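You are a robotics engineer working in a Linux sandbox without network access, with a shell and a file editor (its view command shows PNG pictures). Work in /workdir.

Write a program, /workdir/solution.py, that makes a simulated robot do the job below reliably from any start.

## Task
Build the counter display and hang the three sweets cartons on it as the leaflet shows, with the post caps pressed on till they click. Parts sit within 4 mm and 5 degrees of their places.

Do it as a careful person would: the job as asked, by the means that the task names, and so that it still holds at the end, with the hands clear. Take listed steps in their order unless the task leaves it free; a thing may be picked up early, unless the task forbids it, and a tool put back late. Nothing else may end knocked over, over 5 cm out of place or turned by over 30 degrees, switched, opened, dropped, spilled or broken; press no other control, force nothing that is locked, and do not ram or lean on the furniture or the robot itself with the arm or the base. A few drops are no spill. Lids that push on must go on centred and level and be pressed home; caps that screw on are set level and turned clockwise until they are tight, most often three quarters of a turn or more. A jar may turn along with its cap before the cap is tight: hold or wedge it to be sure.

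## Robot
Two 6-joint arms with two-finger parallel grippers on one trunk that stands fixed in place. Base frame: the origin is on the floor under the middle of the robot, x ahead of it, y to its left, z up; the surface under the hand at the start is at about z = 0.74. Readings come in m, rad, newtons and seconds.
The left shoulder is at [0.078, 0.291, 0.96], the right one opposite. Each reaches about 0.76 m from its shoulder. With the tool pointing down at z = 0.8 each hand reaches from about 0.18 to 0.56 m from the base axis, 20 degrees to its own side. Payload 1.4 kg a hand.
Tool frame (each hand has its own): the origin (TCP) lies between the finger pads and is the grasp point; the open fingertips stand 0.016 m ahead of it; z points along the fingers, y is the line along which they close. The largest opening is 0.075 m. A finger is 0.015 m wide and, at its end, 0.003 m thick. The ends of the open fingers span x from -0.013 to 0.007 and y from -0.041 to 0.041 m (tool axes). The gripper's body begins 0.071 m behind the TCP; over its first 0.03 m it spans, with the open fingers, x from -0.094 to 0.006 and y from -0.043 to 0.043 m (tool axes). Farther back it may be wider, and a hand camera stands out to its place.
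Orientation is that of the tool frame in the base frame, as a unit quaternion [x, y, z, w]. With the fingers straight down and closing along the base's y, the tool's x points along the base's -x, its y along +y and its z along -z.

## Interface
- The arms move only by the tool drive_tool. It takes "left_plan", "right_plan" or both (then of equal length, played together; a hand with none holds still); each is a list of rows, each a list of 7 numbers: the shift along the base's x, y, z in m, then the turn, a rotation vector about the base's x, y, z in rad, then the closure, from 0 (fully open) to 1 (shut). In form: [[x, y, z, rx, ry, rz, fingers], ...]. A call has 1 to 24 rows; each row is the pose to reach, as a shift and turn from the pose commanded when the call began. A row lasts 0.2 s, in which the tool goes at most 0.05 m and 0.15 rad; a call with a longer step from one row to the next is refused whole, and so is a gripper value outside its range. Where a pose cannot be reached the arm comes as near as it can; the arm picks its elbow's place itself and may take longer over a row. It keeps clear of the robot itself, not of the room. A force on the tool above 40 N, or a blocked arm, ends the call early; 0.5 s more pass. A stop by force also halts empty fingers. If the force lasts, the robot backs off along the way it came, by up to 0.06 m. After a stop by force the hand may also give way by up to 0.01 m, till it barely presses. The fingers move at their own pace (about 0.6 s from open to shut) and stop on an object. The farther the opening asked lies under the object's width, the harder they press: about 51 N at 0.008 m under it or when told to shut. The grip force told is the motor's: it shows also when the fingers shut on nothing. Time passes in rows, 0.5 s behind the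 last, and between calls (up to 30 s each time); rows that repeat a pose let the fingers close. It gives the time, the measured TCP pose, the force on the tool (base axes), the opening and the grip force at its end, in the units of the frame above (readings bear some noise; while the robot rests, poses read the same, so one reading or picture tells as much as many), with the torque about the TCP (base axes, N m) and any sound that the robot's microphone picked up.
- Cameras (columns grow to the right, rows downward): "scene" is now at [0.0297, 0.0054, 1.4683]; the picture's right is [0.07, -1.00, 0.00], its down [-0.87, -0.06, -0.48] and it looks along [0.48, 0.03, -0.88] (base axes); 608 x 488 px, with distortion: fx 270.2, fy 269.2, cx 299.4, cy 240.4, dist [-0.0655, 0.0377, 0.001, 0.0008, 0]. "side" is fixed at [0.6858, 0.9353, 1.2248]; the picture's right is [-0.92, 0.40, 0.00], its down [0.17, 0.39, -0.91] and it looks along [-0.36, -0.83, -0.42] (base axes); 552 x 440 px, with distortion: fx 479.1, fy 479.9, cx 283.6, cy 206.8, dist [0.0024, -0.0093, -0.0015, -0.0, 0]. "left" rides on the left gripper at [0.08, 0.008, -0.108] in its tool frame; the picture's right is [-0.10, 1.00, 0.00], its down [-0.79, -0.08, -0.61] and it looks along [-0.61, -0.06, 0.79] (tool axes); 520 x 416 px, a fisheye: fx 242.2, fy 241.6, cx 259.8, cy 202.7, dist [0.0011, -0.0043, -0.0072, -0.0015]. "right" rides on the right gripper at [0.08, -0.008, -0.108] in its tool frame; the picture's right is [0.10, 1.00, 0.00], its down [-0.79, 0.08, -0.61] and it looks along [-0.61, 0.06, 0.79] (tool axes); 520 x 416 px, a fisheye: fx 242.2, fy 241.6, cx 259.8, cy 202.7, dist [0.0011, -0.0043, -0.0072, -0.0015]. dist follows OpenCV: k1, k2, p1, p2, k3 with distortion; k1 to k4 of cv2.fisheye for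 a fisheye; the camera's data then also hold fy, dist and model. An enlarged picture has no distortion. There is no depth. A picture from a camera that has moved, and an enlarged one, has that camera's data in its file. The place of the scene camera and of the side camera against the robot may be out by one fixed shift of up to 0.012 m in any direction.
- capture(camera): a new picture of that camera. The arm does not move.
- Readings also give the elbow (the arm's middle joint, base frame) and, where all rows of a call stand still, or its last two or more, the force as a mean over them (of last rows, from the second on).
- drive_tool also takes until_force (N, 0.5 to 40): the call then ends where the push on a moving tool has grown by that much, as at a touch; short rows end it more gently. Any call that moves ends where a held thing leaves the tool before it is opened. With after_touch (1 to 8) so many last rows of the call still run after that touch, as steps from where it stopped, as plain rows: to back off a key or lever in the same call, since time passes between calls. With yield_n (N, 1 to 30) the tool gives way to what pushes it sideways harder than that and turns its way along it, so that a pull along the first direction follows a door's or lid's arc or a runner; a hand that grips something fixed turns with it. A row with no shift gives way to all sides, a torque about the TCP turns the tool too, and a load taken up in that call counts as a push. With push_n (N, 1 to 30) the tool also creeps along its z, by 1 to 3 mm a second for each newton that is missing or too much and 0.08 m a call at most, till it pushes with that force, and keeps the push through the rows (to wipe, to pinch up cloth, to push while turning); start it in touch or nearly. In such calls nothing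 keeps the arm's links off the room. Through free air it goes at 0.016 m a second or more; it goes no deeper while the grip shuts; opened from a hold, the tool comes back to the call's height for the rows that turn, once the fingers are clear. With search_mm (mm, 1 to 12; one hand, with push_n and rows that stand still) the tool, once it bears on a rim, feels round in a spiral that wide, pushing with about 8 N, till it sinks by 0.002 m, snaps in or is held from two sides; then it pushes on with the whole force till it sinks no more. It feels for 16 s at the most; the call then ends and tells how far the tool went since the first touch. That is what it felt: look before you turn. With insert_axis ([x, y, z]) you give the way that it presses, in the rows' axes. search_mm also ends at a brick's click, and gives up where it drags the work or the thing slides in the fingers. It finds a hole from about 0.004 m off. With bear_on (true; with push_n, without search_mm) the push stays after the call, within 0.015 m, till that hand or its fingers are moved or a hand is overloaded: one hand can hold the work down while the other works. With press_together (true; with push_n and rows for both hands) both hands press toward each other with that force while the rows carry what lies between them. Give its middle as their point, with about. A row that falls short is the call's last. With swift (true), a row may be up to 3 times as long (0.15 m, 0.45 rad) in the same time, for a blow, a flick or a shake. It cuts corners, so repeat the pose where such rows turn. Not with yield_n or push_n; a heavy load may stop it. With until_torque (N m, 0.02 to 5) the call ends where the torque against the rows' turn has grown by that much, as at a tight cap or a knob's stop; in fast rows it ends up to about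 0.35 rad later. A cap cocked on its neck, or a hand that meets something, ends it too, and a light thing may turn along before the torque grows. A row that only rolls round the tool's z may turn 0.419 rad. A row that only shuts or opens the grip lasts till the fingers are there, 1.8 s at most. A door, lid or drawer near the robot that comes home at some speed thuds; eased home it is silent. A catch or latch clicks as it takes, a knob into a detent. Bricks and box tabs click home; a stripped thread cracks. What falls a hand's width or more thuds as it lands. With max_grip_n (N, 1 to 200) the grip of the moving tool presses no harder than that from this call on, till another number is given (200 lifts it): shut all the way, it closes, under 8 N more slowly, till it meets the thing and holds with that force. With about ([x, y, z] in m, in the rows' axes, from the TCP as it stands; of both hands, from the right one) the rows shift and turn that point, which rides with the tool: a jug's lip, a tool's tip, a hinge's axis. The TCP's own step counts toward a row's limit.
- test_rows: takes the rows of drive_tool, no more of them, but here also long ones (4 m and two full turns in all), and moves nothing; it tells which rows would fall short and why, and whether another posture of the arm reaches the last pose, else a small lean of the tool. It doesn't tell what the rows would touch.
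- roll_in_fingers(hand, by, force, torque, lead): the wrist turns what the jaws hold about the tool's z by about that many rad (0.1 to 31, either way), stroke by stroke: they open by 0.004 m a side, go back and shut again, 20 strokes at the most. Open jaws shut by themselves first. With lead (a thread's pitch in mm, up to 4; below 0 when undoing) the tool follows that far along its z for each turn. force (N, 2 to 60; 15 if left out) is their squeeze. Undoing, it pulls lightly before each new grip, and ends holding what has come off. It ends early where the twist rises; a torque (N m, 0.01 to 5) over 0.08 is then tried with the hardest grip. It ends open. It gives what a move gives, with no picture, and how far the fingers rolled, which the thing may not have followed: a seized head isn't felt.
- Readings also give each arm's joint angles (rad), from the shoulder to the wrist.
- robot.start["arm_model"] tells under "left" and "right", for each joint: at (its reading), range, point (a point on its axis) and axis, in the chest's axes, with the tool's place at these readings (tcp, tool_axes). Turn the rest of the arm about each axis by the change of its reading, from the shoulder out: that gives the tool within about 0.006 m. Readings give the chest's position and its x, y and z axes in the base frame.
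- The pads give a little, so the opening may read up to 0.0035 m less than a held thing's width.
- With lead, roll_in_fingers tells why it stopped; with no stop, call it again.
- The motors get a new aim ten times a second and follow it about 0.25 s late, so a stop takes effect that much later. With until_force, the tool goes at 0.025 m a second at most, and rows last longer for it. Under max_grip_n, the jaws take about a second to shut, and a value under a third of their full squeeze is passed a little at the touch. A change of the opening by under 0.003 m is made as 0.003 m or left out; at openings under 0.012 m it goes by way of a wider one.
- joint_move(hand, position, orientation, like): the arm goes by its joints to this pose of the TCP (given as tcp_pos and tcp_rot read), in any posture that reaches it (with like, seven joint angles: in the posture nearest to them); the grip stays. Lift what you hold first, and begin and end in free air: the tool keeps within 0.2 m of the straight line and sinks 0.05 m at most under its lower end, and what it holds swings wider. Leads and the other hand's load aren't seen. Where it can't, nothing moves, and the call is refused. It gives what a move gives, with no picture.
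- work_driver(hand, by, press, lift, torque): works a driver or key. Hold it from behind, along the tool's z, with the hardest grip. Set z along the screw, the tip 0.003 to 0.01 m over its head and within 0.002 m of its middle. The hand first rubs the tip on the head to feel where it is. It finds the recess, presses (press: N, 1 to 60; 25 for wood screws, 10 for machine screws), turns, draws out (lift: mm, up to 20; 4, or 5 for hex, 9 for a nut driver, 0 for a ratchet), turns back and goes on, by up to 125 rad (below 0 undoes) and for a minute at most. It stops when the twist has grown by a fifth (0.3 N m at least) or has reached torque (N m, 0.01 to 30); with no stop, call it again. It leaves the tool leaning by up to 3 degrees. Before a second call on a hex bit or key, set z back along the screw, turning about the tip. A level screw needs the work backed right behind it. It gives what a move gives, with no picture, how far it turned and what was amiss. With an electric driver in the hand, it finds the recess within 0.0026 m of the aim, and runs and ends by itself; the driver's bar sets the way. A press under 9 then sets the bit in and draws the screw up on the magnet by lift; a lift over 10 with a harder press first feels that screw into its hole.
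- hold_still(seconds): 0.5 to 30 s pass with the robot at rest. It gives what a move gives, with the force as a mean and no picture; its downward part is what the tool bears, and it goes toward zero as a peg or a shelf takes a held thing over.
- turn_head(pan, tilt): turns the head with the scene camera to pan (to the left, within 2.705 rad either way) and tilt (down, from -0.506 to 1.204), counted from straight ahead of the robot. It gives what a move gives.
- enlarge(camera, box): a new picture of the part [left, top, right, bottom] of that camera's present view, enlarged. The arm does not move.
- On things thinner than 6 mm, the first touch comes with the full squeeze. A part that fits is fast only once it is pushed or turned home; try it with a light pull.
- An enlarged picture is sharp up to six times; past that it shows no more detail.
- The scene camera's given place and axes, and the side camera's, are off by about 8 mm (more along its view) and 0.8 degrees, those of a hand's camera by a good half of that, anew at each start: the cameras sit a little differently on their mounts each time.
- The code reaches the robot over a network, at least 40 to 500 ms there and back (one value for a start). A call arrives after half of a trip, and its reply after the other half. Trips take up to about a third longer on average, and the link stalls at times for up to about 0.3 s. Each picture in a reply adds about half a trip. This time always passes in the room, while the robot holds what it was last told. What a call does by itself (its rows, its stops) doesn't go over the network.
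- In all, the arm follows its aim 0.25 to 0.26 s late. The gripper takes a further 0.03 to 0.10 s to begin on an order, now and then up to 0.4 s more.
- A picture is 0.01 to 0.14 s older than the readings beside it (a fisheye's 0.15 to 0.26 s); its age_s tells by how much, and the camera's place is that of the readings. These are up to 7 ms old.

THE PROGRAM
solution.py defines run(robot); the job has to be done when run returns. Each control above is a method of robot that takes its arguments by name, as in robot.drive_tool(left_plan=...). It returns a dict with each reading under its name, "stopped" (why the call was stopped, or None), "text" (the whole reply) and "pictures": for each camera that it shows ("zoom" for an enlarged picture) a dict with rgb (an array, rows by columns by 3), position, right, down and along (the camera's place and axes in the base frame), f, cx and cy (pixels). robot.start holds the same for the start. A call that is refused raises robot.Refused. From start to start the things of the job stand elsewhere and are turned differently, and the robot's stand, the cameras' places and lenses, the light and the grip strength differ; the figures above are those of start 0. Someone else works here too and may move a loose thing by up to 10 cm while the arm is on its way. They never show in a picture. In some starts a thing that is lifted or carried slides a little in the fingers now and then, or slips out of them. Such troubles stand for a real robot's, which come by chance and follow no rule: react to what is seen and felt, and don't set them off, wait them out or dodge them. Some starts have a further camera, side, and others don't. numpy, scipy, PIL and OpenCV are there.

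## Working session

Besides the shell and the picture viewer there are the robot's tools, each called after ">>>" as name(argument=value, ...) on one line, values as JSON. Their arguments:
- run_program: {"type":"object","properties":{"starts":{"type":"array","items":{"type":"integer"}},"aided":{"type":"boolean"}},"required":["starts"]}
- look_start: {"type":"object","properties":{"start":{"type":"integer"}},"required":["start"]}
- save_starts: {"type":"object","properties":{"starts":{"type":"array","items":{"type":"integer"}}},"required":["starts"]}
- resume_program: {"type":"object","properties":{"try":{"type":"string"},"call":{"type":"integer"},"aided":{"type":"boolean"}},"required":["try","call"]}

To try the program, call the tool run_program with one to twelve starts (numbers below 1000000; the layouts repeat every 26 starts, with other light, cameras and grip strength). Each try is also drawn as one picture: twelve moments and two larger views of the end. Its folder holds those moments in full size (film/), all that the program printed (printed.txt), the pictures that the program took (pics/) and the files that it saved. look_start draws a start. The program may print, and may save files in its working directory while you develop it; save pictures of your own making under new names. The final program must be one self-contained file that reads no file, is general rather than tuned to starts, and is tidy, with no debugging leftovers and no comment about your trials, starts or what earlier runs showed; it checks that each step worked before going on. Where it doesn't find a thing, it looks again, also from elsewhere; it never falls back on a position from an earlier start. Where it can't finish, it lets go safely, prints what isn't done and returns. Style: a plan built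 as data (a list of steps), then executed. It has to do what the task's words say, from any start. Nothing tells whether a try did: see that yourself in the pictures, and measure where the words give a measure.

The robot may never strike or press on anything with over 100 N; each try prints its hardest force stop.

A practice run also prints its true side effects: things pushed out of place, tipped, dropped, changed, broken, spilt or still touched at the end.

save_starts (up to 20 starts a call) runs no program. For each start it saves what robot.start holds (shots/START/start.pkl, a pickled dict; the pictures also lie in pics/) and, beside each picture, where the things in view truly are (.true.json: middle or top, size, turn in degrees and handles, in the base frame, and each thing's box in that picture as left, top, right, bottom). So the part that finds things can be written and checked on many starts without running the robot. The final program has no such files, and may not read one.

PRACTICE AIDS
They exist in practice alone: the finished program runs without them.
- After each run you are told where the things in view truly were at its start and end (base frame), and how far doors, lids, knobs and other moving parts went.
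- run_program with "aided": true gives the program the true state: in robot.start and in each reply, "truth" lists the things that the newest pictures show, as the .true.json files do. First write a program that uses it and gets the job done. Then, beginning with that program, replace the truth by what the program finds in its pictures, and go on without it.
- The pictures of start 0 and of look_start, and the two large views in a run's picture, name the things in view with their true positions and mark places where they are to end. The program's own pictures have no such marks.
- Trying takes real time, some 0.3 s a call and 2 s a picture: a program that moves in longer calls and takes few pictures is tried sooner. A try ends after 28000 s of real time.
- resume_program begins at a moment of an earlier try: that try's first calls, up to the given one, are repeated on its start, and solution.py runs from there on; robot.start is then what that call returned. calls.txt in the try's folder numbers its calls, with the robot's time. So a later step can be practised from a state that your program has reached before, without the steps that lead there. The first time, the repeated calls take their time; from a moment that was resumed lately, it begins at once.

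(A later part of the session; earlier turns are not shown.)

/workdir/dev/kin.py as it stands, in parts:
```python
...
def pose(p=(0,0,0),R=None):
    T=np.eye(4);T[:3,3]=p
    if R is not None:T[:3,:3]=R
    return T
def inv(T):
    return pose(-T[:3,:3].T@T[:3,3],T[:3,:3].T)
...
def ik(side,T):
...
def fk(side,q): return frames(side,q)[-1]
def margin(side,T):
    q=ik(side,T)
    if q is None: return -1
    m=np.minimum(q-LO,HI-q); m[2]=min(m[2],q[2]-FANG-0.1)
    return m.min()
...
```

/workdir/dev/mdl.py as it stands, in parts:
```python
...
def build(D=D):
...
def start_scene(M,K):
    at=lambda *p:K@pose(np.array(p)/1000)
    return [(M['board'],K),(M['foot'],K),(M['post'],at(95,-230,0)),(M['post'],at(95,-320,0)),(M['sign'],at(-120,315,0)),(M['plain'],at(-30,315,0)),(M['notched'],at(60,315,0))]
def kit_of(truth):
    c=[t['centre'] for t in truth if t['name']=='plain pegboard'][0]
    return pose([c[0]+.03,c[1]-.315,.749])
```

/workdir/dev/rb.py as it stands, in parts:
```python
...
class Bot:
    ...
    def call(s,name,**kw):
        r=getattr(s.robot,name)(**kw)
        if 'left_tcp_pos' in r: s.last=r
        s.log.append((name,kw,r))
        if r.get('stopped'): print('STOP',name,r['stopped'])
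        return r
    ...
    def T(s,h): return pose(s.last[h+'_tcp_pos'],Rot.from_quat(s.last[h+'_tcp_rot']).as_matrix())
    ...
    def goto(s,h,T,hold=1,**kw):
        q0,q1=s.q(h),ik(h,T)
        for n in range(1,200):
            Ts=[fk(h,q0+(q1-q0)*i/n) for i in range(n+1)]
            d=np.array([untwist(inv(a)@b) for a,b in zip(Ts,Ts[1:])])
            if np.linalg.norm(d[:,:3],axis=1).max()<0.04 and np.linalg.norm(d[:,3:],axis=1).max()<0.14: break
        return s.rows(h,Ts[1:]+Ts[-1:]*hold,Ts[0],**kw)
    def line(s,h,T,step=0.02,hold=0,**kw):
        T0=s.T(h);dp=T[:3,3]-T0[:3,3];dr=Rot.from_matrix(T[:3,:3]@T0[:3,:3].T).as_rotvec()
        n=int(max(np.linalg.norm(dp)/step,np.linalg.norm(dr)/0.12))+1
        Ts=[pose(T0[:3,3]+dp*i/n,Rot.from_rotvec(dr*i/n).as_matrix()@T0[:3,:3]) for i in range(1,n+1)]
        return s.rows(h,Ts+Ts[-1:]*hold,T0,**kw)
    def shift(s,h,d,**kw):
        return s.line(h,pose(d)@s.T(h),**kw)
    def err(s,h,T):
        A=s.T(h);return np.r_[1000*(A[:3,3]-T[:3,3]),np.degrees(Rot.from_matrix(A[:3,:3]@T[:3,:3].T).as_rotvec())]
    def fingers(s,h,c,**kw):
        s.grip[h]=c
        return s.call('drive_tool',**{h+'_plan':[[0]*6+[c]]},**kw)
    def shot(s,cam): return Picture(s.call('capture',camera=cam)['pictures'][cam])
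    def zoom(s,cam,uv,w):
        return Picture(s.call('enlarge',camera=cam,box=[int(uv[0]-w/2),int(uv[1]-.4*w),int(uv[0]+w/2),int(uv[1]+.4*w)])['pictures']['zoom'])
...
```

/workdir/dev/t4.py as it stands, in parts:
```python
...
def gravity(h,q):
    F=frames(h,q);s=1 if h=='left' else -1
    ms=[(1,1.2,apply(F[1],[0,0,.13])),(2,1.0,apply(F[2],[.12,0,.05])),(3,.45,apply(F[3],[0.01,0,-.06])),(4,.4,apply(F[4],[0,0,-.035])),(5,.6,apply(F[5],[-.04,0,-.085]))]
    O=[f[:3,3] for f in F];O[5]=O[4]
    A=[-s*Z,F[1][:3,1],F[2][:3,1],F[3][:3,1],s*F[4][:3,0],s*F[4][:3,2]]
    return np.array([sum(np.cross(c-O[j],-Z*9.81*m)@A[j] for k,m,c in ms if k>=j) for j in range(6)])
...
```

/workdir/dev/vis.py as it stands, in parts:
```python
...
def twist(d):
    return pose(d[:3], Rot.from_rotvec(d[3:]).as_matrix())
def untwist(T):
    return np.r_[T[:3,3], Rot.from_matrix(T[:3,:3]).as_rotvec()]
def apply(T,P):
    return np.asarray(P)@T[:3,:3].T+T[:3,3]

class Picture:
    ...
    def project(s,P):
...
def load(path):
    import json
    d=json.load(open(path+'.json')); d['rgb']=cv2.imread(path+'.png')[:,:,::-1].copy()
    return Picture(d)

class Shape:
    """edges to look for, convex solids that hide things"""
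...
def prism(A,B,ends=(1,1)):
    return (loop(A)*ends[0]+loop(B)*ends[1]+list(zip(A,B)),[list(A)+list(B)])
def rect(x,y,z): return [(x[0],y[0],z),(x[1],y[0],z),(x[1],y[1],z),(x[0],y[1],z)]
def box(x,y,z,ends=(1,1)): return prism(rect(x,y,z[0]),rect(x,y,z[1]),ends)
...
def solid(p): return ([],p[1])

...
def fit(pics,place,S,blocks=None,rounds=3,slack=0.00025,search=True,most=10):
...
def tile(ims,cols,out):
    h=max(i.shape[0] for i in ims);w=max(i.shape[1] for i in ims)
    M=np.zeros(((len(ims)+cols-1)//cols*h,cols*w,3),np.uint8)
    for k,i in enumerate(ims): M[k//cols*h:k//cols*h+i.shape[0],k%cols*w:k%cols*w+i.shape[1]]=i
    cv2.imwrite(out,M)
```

```bash
cd /workdir/dev; cat > t6.py <<'E'
from mdl import *
import pickle
np.set_printoptions(precision=3,suppress=True,linewidth=170)
ims=[]
for i in range(26):
    s=pickle.load(open(f'../shots/{i}/start.pkl','rb'))
    o=[]
    for h in ('left','right'):
        m=s['arm_model'][h];T=pose(np.array(m['tcp'])+[0,0,.96],np.array(m['tool_axes']).T)
        p=Picture(s['pictures'][h]);E=inv(T)@p.read
        o+=[E[:3,3],E[:3,2]]
    sc=Picture(s['pictures']['scene'])
    print(i,*o,p.f[0],p.w,p.h,p.model,'|',sc.f[0],sc.w,sc.h,sc.read[:3,3])
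    if i%3==0: ims.append(p.rgb[:,:,::-1])
tile([cv2.resize(i,None,fx=.7,fy=.7,interpolation=cv2.INTER_AREA) for i in ims],5,'/tmp/a.png')
E
python3 t6.py
```

```text
0 [ 0.08   0.008 -0.107] [-0.61  -0.059  0.79 ] [ 0.08  -0.008 -0.107] [-0.61   0.061  0.79 ] 242.2 520 416 fisheye | 270.2 608 488 [0.03  0.005 1.468]
1 [ 0.08   0.008 -0.107] [-0.61  -0.059  0.79 ] [ 0.081 -0.008 -0.107] [-0.61  0.06  0.79] 242.2 520 416 fisheye | 245.1 608 488 [0.036 0.004 1.474]
2 [ 0.08   0.007 -0.107] [-0.608 -0.06   0.792] [ 0.08  -0.007 -0.108] [-0.608  0.059  0.792] 242.2 520 416 fisheye | 261.5 608 488 [0.028 0.02  1.469]
3 [ 0.081  0.008 -0.107] [-0.61 -0.06  0.79] [ 0.079 -0.009 -0.107] [-0.61   0.059  0.79 ] 242.2 520 416 fisheye | 241.8 608 488 [ 0.05  -0.004  1.491]
4 [ 0.08   0.008 -0.107] [-0.608 -0.06   0.791] [ 0.079 -0.009 -0.107] [-0.609  0.059  0.791] 242.2 520 416 fisheye | 290.8 608 488 [ 0.031 -0.018  1.471]
5 [ 0.08   0.008 -0.107] [-0.608 -0.059  0.792] [ 0.081 -0.008 -0.107] [-0.608  0.061  0.792] 242.2 520 416 fisheye | 246.4 608 488 [0.028 0.008 1.467]
6 [ 0.08   0.008 -0.107] [-0.61  -0.059  0.79 ] [ 0.079 -0.007 -0.107] [-0.609  0.06   0.791] 242.2 520 416 fisheye | 253.9 608 488 [0.028 0.009 1.468]
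7 [ 0.08   0.008 -0.107] [-0.61  -0.059  0.79 ] [ 0.081 -0.008 -0.108] [-0.61  0.06  0.79] 242.2 520 416 fisheye | 316.0 608 488 [0.029 0.01  1.468]
8 [ 0.08   0.007 -0.107] [-0.608 -0.059  0.792] [ 0.079 -0.007 -0.108] [-0.608  0.06   0.792] 242.2 520 416 fisheye | 247.2 608 488 [0.029 0.013 1.469]
9 [ 0.08   0.007 -0.107] [-0.609 -0.061  0.791] [ 0.079 -0.007 -0.107] [-0.609  0.059  0.791] 242.2 520 416 fisheye | 293.2 608 488 [ 0.045 -0.007  1.485]
10 [ 0.08   0.008 -0.107] [-0.61  -0.059  0.791] [ 0.08  -0.007 -0.107] [-0.61  0.06  0.79] 242.2 520 416 fisheye | 249.8 608 488 [0.033 0.019 1.473]
11 [ 0.08   0.008 -0.107] [-0.609 -0.06   0.791] [ 0.079 -0.009 -0.107] [-0.609  0.06   0.791] 242.2 520 416 fisheye | 284.5 608 488 [ 0.031 -0.011  1.47 ]
12 [ 0.08   0.008 -0.107] [-0.609 -0.06   0.791] [ 0.079 -0.007 -0.107] [-0.608  0.06   0.791] 242.2 520 416 fisheye | 313.3 608 488 [0.035 0.005 1.473]
13 [ 0.08   0.008 -0.108] [-0.61 -0.06  0.79] [ 0.079 -0.008 -0.108] [-0.61   0.059  0.791] 242.2 520 416 fisheye | 275.6 608 488 [ 0.036 -0.007  1.474]
14 [ 0.08   0.008 -0.107] [-0.608 -0.059  0.792] [ 0.079 -0.008 -0.108] [-0.608  0.06   0.792] 242.2 520 416 fisheye | 293.6 608 488 [0.04  0.003 1.478]
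15 [ 0.08   0.007 -0.107] [-0.609 -0.059  0.791] [ 0.079 -0.008 -0.108] [-0.609  0.061  0.791] 242.2 520 416 fisheye | 300.4 608 488 [0.029 0.01  1.468]
16 [ 0.08   0.008 -0.107] [-0.609 -0.059  0.791] [ 0.08  -0.007 -0.108] [-0.609  0.06   0.791] 242.2 520 416 fisheye | 251.9 608 488 [ 0.034 -0.008  1.472]
17 [ 0.079  0.008 -0.107] [-0.608 -0.06   0.791] [ 0.08  -0.007 -0.107] [-0.608  0.059  0.791] 242.2 520 416 fisheye | 284.5 608 488 [0.035 0.004 1.473]
18 [ 0.08   0.008 -0.107] [-0.609 -0.058  0.791] [ 0.08  -0.009 -0.107] [-0.609  0.061  0.791] 242.2 520 416 fisheye | 298.1 608 488 [0.03  0.014 1.47 ]
19 [ 0.08   0.008 -0.107] [-0.611 -0.06   0.79 ] [ 0.081 -0.008 -0.108] [-0.61   0.059  0.79 ] 242.2 520 416 fisheye | 306.0 608 488 [0.028 0.009 1.467]
20 [ 0.08   0.008 -0.107] [-0.609 -0.06   0.791] [ 0.079 -0.007 -0.108] [-0.609  0.059  0.791] 242.2 520 416 fisheye | 313.3 608 488 [0.03  0.002 1.468]
21 [ 0.08   0.008 -0.107] [-0.61 -0.06  0.79] [ 0.079 -0.008 -0.107] [-0.61   0.059  0.79 ] 242.2 520 416 fisheye | 245.5 608 488 [ 0.035 -0.011  1.474]
22 [ 0.08   0.008 -0.107] [-0.61  -0.058  0.79 ] [ 0.08  -0.007 -0.107] [-0.61   0.062  0.79 ] 242.2 520 416 fisheye | 262.8 608 488 [0.038 0.003 1.476]
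23 [ 0.08   0.008 -0.107] [-0.61  -0.059  0.79 ] [ 0.079 -0.009 -0.108] [-0.61  0.06  0.79] 242.2 520 416 fisheye | 278.8 608 488 [ 0.037 -0.004  1.475]
24 [ 0.08   0.008 -0.107] [-0.609 -0.06   0.791] [ 0.08  -0.008 -0.108] [-0.609  0.06   0.791] 242.2 520 416 fisheye | 294.8 608 488 [0.025 0.015 1.465]
25 [ 0.08   0.007 -0.107] [-0.609 -0.06   0.791] [ 0.079 -0.008 -0.107] [-0.608  0.059  0.791] 242.2 520 416 fisheye | 284.2 608 488 [ 0.039 -0.013  1.478]
```

View /tmp/a.png

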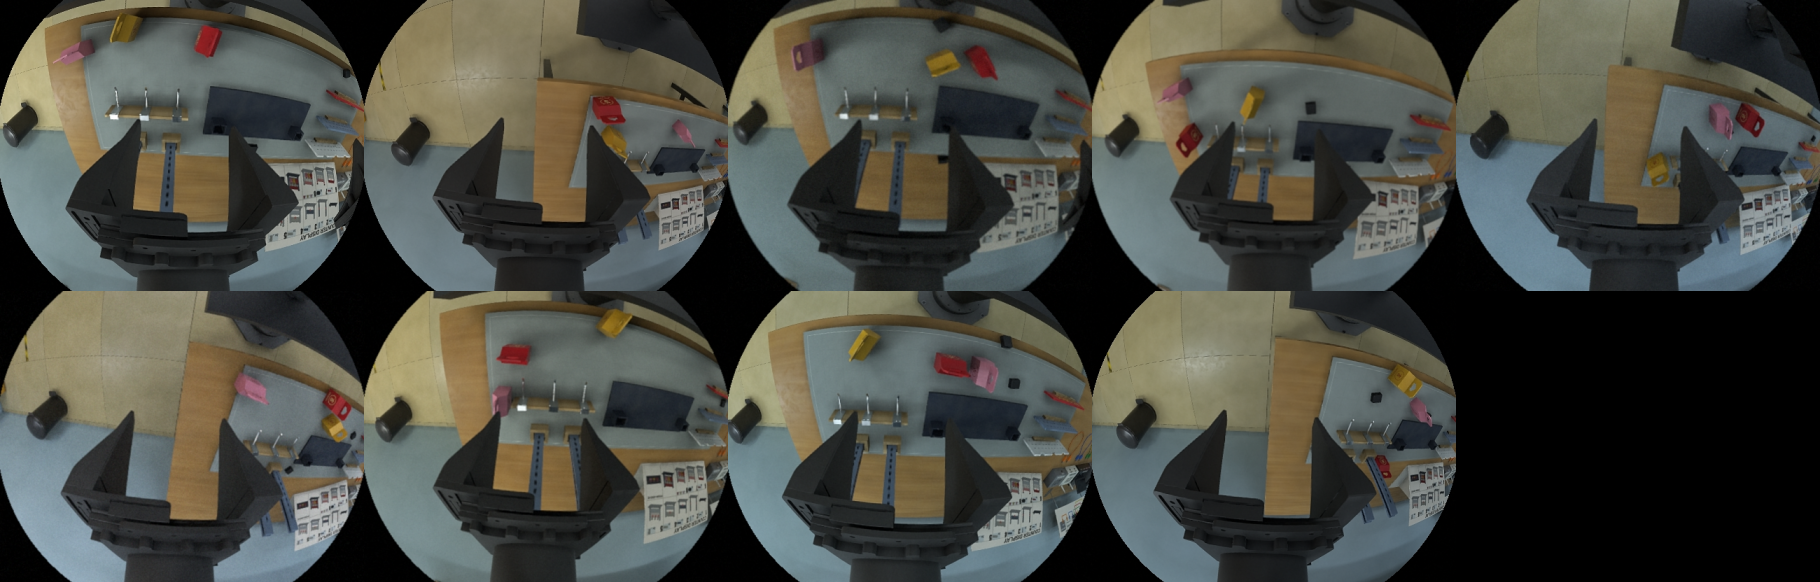

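```bash
cd /workdir/dev
cat > cal.py <<'E'
from mdl import *
from t4 import gravity
def E0(h):
    s=1 if h=='left' else -1
    R=np.array([[-.1*s,.995,0],[-.7865,-.079*s,-.6125],[-.609,-.06*s,.791]]).T
    return pose([.0798,.0078*s,-.1073],Rot.from_matrix(R).as_matrix())
def hand_shape(w=.075):
    return Shape(solid(box((-.094,.006),(-.06,.06),(-.12,-.071))),*[solid(prism(rect((-.013,.007),(s*w/2,s*(w/2+.004)),.016),rect((-.06,.007),(s*w/2,s*(w/2+.025)),-.071))) for s in (-1,1)])
class Arm:
    def __init__(s,h,K,E):
        s.h=h;s.K=K;s.E=E
        s.x=np.r_[np.zeros(18),np.radians([0,.03,.1,.25,.4,0])]
        s.P=np.diag(np.r_[[.008]*3,[.012]*3,.015,.015,.015,.04,.03,.04,[.004]*3,[.007]*3,np.radians([.001,.03,.08,.15,.2,.001])]**2)
        s.sh=pose([.06,.3*(1 if h=='left' else -1),.96])
    def tool(s,q,x=None):
        x=s.x if x is None else x
        return inv(s.K)@s.sh@twist(x[:6])@inv(s.sh)@fk(s.h,q+x[6:12]+x[18:]*gravity(s.h,q))
    def mount(s,x=None): return twist((s.x if x is None else x)[12:18])@s.E
    def cam(s,q,x=None): return s.tool(q,x)@s.mount(x)
    def read_for(s,T):
        R=s.K@T
        for _ in range(4): R=R@inv(s.tool(ik(s.h,R)))@T
        return R
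    def see(s,p,B,w=.075,more=()):
        q=ik(s.h,p.read@inv(s.E));C=s.cam(q)
        J=np.array([untwist(inv(C)@s.cam(q,s.x+1e-5*e))/1e-5 for e in np.eye(len(s.x))]).T
        Jq=np.array([untwist(inv(C)@s.cam(q+1e-5*e))/1e-5 for e in np.eye(6)]).T
        N=Jq@Jq.T*.0015**2+np.diag([.0004]*3+[.001]*3)**2
        S=J@s.P@J.T+N;hs=hand_shape(w)
        f=fit([p,*more],lambda x:([C@twist(x)]*(1+len(more)),B),S*2,blocks=lambda x:[(hs,C@twist(x)@inv(s.mount()))],slack=.0004)
        I=(f['H']-np.linalg.inv(S*2));b=f['H']@f['x']
        I,b=I/3,b/3
        A=np.linalg.inv(np.eye(6)+I@N);I,b=A@I,A@b
        s.P=np.linalg.inv(np.linalg.inv(s.P)+J.T@I@J);s.x=s.x+s.P@J.T@b
        print(s.h,len(f['match']),'%.2f'%f['match'].mean(),(f['x'][:3]*1000).round(1),np.degrees(f['x'][3:]).round(2))
        return C@twist(f['x'])
E
python3 - <<'E'
import pickle
from cal import *
np.set_printoptions(precision=5,suppress=True,linewidth=170)
for h in ('left','right'):
    Es=[]
    for i in range(26):
        s=pickle.load(open(f'../shots/{i}/start.pkl','rb'))
        m=s['arm_model'][h];T=pose(np.array(m['tcp'])+[0,0,.96],np.array(m['tool_axes']).T)
        Es.append(inv(T)@Picture(s['pictures'][h]).read)
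    print(np.mean(Es,0)[:3],np.std(Es,0)[:3,3]);print(untwist(np.mean(Es,0)))
log=pickle.load(open('../runs/006_start3/log.pkl','rb'))
K=kit_of(log[0][2]['truth']);B=start_scene(build(),K@inv(K))
A={h:Arm(h,K,E0(h)) for h in ('left','right')}
for name,kw,r in log:
    if name=='capture' and kw['camera']=='left': A[kw['camera']].see(Picture(r['pictures'][kw['camera']]),B)
E
```

```text
[[-0.09715 -0.78703 -0.60922  0.07986]
 [ 0.99528 -0.07681 -0.05946  0.00783]
 [ 0.      -0.61212  0.79078 -0.10725]] [0.00029 0.0003  0.00016]
[ 0.07986  0.00783 -0.10725 -0.49652 -0.54734  1.60128]
[[ 0.09785 -0.78701 -0.60914  0.07958]
 [ 0.99521  0.07734  0.05994 -0.00772]
 [-0.00006 -0.61209  0.7908  -0.10747]] [0.00067 0.00067 0.00013]
[ 0.07958 -0.00772 -0.10747 -0.5336  -0.48362  1.4151 ]
left 232 0.53 [ 4.3  1.6 11.8] [ 0.95 -2.35 -1.65]
left 215 0.49 [-1.5 -1.8 -0.4] [ 0.17 -0.35 -0.17]
left 201 0.53 [0.7 1.6 3.6] [-0.81  0.01  0.17]
left 186 0.58 [-0.6 -0.2  0.9] [-0.03 -0.21  0.44]
left 130 0.50 [-1.2  0.6  0. ] [ 0.02 -0.13 -0.28]
left 219 0.47 [-1.2 -0.3  0.5] [ 0.07 -0.11  0.12]
left 205 0.49 [-0.5  0.8  0. ] [ 0.11  0.08 -0.01]
left 264 0.47 [ 1.1 -0.   0.1] [ 0.08 -0.1   0.01]
left 291 0.47 [-0.7  0.2 -1.4] [-0.04  0.02 -0.01]
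left 160 0.48 [-0.7 -0.6  1.2] [ 0.12 -0.03  0.06]
left 172 0.48 [0.1 0.9 0.4] [ 0.12  0.09 -0.01]
left 156 0.52 [ 0.6 -0.6 -0.6] [ 0.11  0.11 -0.23]
left 218 0.55 [ 0.  -0.   0.5] [ 0.01 -0.06 -0.03]
left 171 0.47 [-0.7 -0.6 -0.1] [0.14 0.19 0.05]
left 258 0.48 [-0.5  0.2  0.3] [ 0.02 -0.17  0.07]
left 221 0.52 [ 0.7  0.6 -0.1] [-0.02  0.05 -0.1 ]
left 223 0.47 [ 0.1  0.1 -0.1] [ 0.08 -0.03 -0.08]
left 143 0.53 [-0.  -0.5 -0.2] [-0.01 -0.17 -0.01]
left 161 0.46 [-0.5  0.7  0.6] [ 0.03  0.05 -0.  ]
left 207 0.55 [-0.2  0.2  0.2] [ 0.1  -0.17  0.02]
left 181 0.53 [ 0.8 -0.3 -0.5] [ 0.02 -0.2   0.05]
left 240 0.45 [0.2 0.2 0.3] [0.08 0.12 0.05]
```

```bash
cd /workdir/dev; cat > ex.py <<'E'
from rb import *
from cal import *
class Ex(Bot):
    def __init__(s,robot,K=None):
        super().__init__(robot)
        s.K=kit_of(robot.start['truth']) if K is None else K;s.M=build();s.B=start_scene(s.M,np.eye(4))
        s.A={h:Arm(h,s.K,E0(h)) for h in ('left','right')};s.pics={}
    def see(s,h):
        p=s.shot(h);return p,s.A[h].see(p,s.B,s.last[h+'_width'])
    def calib(s,h):
        g=1 if h=='left' else -1
        for p,l,y,r in (((.3,.25*g,1.0),0,0,0),((.35,.2*g,.96),20,-50*g,20),((.33,.12*g,.98),10,40*g,-50),((.4,.25*g,.95),5,-20*g,-70*g),((.3,.3*g,.97),25,-10*g,60*g)):
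            s.goto(h,tool(p,l,y,r));s.see(h)
    def true(s,h): return s.A[h].tool(ik(h,s.T(h)))
    def go(s,h,T,fine=0,line=False,**kw):
        R=s.A[h].read_for(T)
        r=(s.line if line else s.goto)(h,R,**kw)
        for _ in range(fine):
            e=s.err(h,R)
            if np.abs(e[:3]).max()<.5 and np.abs(e[3:]).max()<.3: break
            r=s.line(h,R,hold=1)
        return r
    def keep(s,name,p,C=None,**extra): s.pics[name]=dict(p=p,C=C,tools={h:s.true(h) for h in s.A},w={h:s.last[h+'_width'] for h in s.A},**extra)
    def close(s,name,h,X,size):
        p,C=s.see(h);Pc=apply(inv(C),np.array(X));uv=p.project(Pc)
        w=max(size*p.f[0]/np.linalg.norm(Pc),80)
        s.keep(name+'_w',p,C);s.keep(name,s.zoom(h,np.clip(uv,[w/2,.4*w],[p.w-w/2,p.h-.4*w]),w),C)
    def far(s,name,cam,X,size):
        p=Picture(s.log[0][2]['pictures'][cam]);Pc=apply(inv(p.read)@s.K,np.array(X));uv=p.project(Pc)
        w=size*p.f[0]/Pc[2]
        s.keep(name,s.zoom(cam,np.clip(uv,[w/2,.4*w],[p.w-w/2,p.h-.4*w]),w),cam=cam)
    def save(s):
        super().save();pickle.dump((s.pics,s.A),open('pics.pkl','wb'))
def aimed(X,dist,lean,yaw,roll=0):
    T=tool((0,0,0),lean,yaw,roll);d=np.array([-.25,0,.97])
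    T[:3,3]=np.array(X)-T[:3,:3]@(np.array([.08,0,-.107])+dist*d);return T
E
cd ..; cat > solution.py <<'E'
import sys; sys.path.insert(0,'/workdir/dev')
from ex import *
def run(robot):
    b=Ex(robot)
    try: work(b)
    finally: b.save()
def work(b):
    L,R='left','right'
    b.calib(L);b.goto(L,tool((.28,.43,1.0)));b.calib(R)
    def via(h,T):
        up=pose([0,0,max(0,.16-T[2,3])])
        if b.true(h)[2,3]<.15: b.shift(h,[0,0,.16-b.true(h)[2,3]])
        if margin(h,b.K@T)<.03: print('unreachable');return False
        b.go(h,up@T);b.go(h,T,line=True,hold=1);return True
    for n,X,size,d,l,y in (('hookA',(-.025,-.22,.035),.1,.2,35,0),('hookB',(-.025,-.22,.035),.1,.22,25,-80),('hookC',(-.025,-.36,.035),.1,.22,25,100),
          ('cartA',(-.153,-.118,.05),.15,.24,30,-29),('cartB',(-.153,-.118,.05),.15,.24,30,61),('sock',(.025,-.12,.04),.07,.19,15,20)):
        if via(R,aimed(X,d,l,y)): b.close(n,R,X,size)
    # is the foot loose
    via(R,tool((-.02,-.12,.035),30));b.fingers(R,1)
    r=b.shift(R,[.035,0,0],until_force=12);print('push',r['right_force'],b.true(R)[:3,3],[t for t in r.get('truth',[]) if 'foot' in t['name']])
    b.far('push','scene',(.025,-.12,.03),.15)
    b.shift(R,[-.02,0,0.02]);b.fingers(R,0)
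    via(R,aimed((.095,-.23,.24),.2,50,10));b.close('posttop',R,(.095,-.23,.24),.06)
    b.goto(R,tool((.25,-.45,1.0)))
    # gripper
    for n,(l,y,ro) in dict(g1=(90,-70,55),g2=(90,-70,-35),g3=(20,0,0),g4=(20,-90,0)).items():
        T=tool((-.17,-.03,.27),l,y,ro)
        if not via(L,T): continue
        b.see(L);X=apply(b.true(L),[-.02,0,-.07])
        b.far(n,'scene',X,.3);b.far(n+'s','side',X,.33);b.far(n+'t','scene',apply(b.true(L),[-.02,0,-.03]),.16)
    b.goto(L,tool((.3,.35,.98)))
    for c in (0,.5,1):
        b.fingers(L,c);b.call('hold_still',seconds=.5);b.close('fing%d'%(c*2),L,apply(b.true(L),[0,0,-.01]),.14);print(b.last['left_width'])
    b.fingers(L,0)
    X=(-.167,.356,.008)
    via(L,aimed(X,.22,15,0));b.close('capA',L,X,.06)
    via(L,tool((-.167,.356,.018),0,10));b.close('capB',L,X,.1)
    r=b.fingers(L,1,max_grip_n=20);print('cap',r['left_width'],r['left_finger_force'])
    b.close('capC',L,X,.08)
    via(L,tool((-.17,.1,.42),150,-60));b.close('capD',L,apply(b.true(L),[0,0,.01]),.08);b.far('capE','scene',apply(b.true(L),[0,0,.01]),.08)
    b.go(L,tool((-.25,.3,.3),60,0))
    via(L,tool((-.167,.356,.0185),0,10));b.fingers(L,0);b.shift(L,[0,0,.15])
    # post
    b.go(R,tool((-.02,-.23,.16),50));b.go(R,tool((.095,-.23,.15),50),line=True,fine=2);b.close('postA',R,(.095,-.23,.1),.2)
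    r=b.fingers(R,1,max_grip_n=200);print('post',r['right_width'],r['right_finger_force'],r['right_force'])
    r=b.shift(R,[0,0,.075]);print(r['right_force'])
    b.B.pop(2)
    b.go(R,tool((.025,-.12,.215),50),line=True,fine=2);b.close('postB',R,(.025,-.12,.06),.07);b.far('postC','side',(.025,-.12,.06),.1);b.far('postD','scene',(.025,-.12,.06),.1)
    r=b.shift(R,[0,0,-.06],until_force=10);print('ins',r['right_force'],b.true(R)[:3,3],r['text'][-300:])
    b.fingers(R,0);b.shift(R,[-.08,0,.02]);b.far('postE','scene',(.025,-.12,.26),.07)
    print([t for t in b.last['truth'] if 'post' in t['name']])
E
```

```text
(no output)
```

>>> run_program(starts=[3], aided=true)

```text
start 3: the program ran to its end; ended at 219 s after 130 calls; force stops 0; side effects: none; picture: runs/007_start3/film.png
truly, at the start (base frame, m): grooved post middle [0.61, -0.15, 0.874], turned -90.0 degrees; grooved post middle [0.61, -0.24, 0.874], turned -90.0 degrees; plain pegboard middle [0.485, 0.395, 0.784], turned -90.0 degrees; notched pegboard middle [0.575, 0.395, 0.791], turned -90.0 degrees; header sign middle [0.395, 0.395, 0.774], turned -90.0 degrees; display hook middle [0.488, -0.14, 0.781], turned -90.0 degrees; red sweets carton middle [0.32, -0.336, 0.797], turned 100.0 degrees; display hook middle [0.488, -0.21, 0.781], turned -90.0 degrees; yellow sweets carton middle [0.409, -0.287, 0.797], turned -116.0 degrees; display hook middle [0.488, -0.28, 0.781], turned -90.0 degrees; pink sweets carton middle [0.362, -0.038, 0.797], turned 61.0 degrees; post cap middle [0.348, 0.436, 0.757], turned 10.0 degrees; post cap middle [0.664, -0.127, 0.757], turned -67.0 degrees
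truly, at the end (base frame, m): grooved post middle [0.54, -0.04, 0.884], turned -90.0 degrees; grooved post middle [0.61, -0.24, 0.874], turned -90.0 degrees; plain pegboard middle [0.485, 0.395, 0.784], turned -90.0 degrees; notched pegboard middle [0.575, 0.395, 0.791], turned -90.0 degrees; header sign middle [0.394, 0.394, 0.774], turned -90.0 degrees; display hook middle [0.488, -0.14, 0.781], turned -90.0 degrees; red sweets carton middle [0.32, -0.336, 0.797], turned 100.0 degrees; display hook middle [0.488, -0.21, 0.781], turned -90.0 degrees; yellow sweets carton middle [0.409, -0.287, 0.797], turned -116.0 degrees; display hook middle [0.488, -0.28, 0.781], turned -90.0 degrees; pink sweets carton middle [0.362, -0.038, 0.797], turned 61.0 degrees; post cap middle [0.352, 0.437, 0.757], turned 11.0 degrees; post cap middle [0.664, -0.127, 0.757], turned -67.0 degrees; stand foot middle [0.515, 0.08, 0.771], turned -90.0 degrees; stand board middle [0.485, 0.08, 0.769], turned -90.0 degrees; orange lead middle [0.59, 0.724, 0.743]
 2.4 0.9] [0.27 0.39 0.17]
right 184 0.64 [ 0.8 -0.4  0.2] [-0.    0.04  0.05]
unreachable
right 186 0.57 [-0.5 -0.9 -0.6] [ 0.   -0.11 -0.08]
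right 198 0.54 [-0.1 -0.9 -0. ] [-0.09  0.01 -0.16]
right 172 0.60 [-0.2  0.2 -0.1] [ 0.05 -0.19 -0.03]
unreachable
STOP drive_tool stopped in row 2 (right hand): the force on the tool changed by as much as was asked; the commanded pose now lies on the row's line, as far along as the tool got
push [1.3, 0.5, 0.3] [-0.01 -0.12  0.03] [{'name': 'stand foot', 'centre': [0.515, 0.08, 0.771], 'size': [0.3, 0.13, 0.045], 'yaw': -90.0, 'tilt': 0, 'foot_top_z': [0.749, 0.794]}]
right 110 0.57 [-1.   0.5  1.2] [-0.08 -0.15 -0.02]
left 154 0.45 [-2.4 -0.6  5.1] [-0.09  0.13 -0.11]
left 27 0.55 [-0.2 -1.1 -0.7] [ 0.2 -0.2 -0. ]
left 238 0.49 [ 0.9 -0.9 -0.8] [-0.04 -0.03  0.19]
left 187 0.47 [-1.7  0.6  0.9] [0.43 0.03 0.08]
left 220 0.44 [0.3 1.1 0.2] [-0.06  0.04 -0.04]
0.075
left 209 0.47 [0.3 0.6 0.3] [-0.07 -0.04 -0.01]
0.038
left 220 0.48 [0.1 0.6 0.2] [-0.06 -0.05  0.01]
0.0
left 199 0.45 [-0.9  0.3 -0.5] [ 0.09  0.17 -0.05]
left 89 0.53 [ 0.2  0.1 -1.1] [ 0.03 -0.04 -0.21]
cap 0.0243 17.0
left 84 0.52 [-1.3 -0.2 -0.1] [ 0.14 -0.27  0.02]
unreachable
left 157 0.49 [-0.2  0.6  0.4] [ 0.05 -0.12  0.03]
right 137 0.69 [ 1.1 -0.2  0.4] [-0.03  0.03 -0.01]
post 0.0237 55.0 [0.8, -0.6, 1.1]
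[0.5, 0.1, -2.2]
right 87 0.83 [ 0.1 -0.4  0.7] [ 0.16  0.03 -0.05]
STOP drive_tool stopped in row 4 (right hand): the force on the tool changed by as much as was asked; the commanded pose now lies on the row's line, as far along as the tool got
ins [-0.2, -0.4, -1.5] [ 0.02 -0.12  0.17] est position: [-0.0001, -0.0, 0.96]
chest axes: [[1.0, 0.0, -0.0001], [0.0, 1.0, 0.0], [0.0001, 0.0, 1.0]]
head pan, tilt: [-0.047, 0.806]
stopped in row 4 (right hand): the force on the tool changed by as much as was asked; the commanded pose now lies on the row's line, as far along as the tool got
[{'name': 'grooved post', 'centre': [0.54, -0.04, 0.884], 'size': [0.024, 0.02, 0.25], 'yaw': -90.0, 'tilt': 0, 'foot_top_z': [0.759, 1.009]}, {'name': 'grooved post', 'centre': [0.61, -0.24, 0.874], 'size': [0.024, 0.02, 0.25], 'yaw': -90.0, 'tilt': 0, 'foot_top_z': [0.749, 0.999]}, {'name': 'post cap', 'centre': [0.352, 0.437, 0.757], 'size': [0.029, 0.025, 0.015], 'yaw': 11.0, 'tilt': 0, 'foot_top_z': [0.749, 0.764]}, {'name': 'post cap', 'centre': [0.664, -0.127, 0.757], 'size': [0.029, 0.025, 0.015], 'yaw': -67.0, 'tilt': 0, 'foot_top_z': [0.749, 0.764]}]
```

```bash
cd /workdir/dev; cat > show.py <<'E'
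import sys,pickle
from ex import *
run=sys.argv[1];pics,A=pickle.load(open(f'../runs/{run}/pics.pkl','rb'))
names=sys.argv[4:]
if not names: print(list(pics));sys.exit()
ims=[]
for n in names:
    if n not in pics: continue
    im=(255*(pics[n]['p'].rgb[:,:,::-1]/255.)**0.65).astype(np.uint8);k=float(sys.argv[3])
    im=cv2.resize(im,None,fx=k,fy=k,interpolation=cv2.INTER_AREA if k<1 else cv2.INTER_CUBIC);cv2.putText(im,n,(3,14),0,.5,(0,255,255));ims.append(im)
tile(ims,int(sys.argv[2]),'/tmp/a.png')
E
python3 show.py 007_start3; python3 show.py 007_start3 4 0.85 hookA hookB cartA cartB posttop capA capC postA postB postC postD postE; cp /tmp/a.png /tmp/b.png;  python3 show.py 007_start3 4 0.8 g1 g1s g1t g2 g2s g3 g3s g4 g4s fing0 fing1 fing2
```

```text
['hookA_w', 'hookA', 'hookC_w', 'hookC', 'cartA_w', 'cartA', 'cartB_w', 'cartB', 'push', 'posttop_w', 'posttop', 'g1', 'g1s', 'g1t', 'g2', 'g2s', 'g2t', 'g3', 'g3s', 'g3t', 'g4', 'g4s', 'g4t', 'fing0_w', 'fing0', 'fing1_w', 'fing1', 'fing2_w', 'fing2', 'capA_w', 'capA', 'capB_w', 'capB', 'capC_w', 'capC', 'capD_w', 'capD', 'capE', 'postA_w', 'postA', 'postB_w', 'postB', 'postC', 'postD', 'postE']
```

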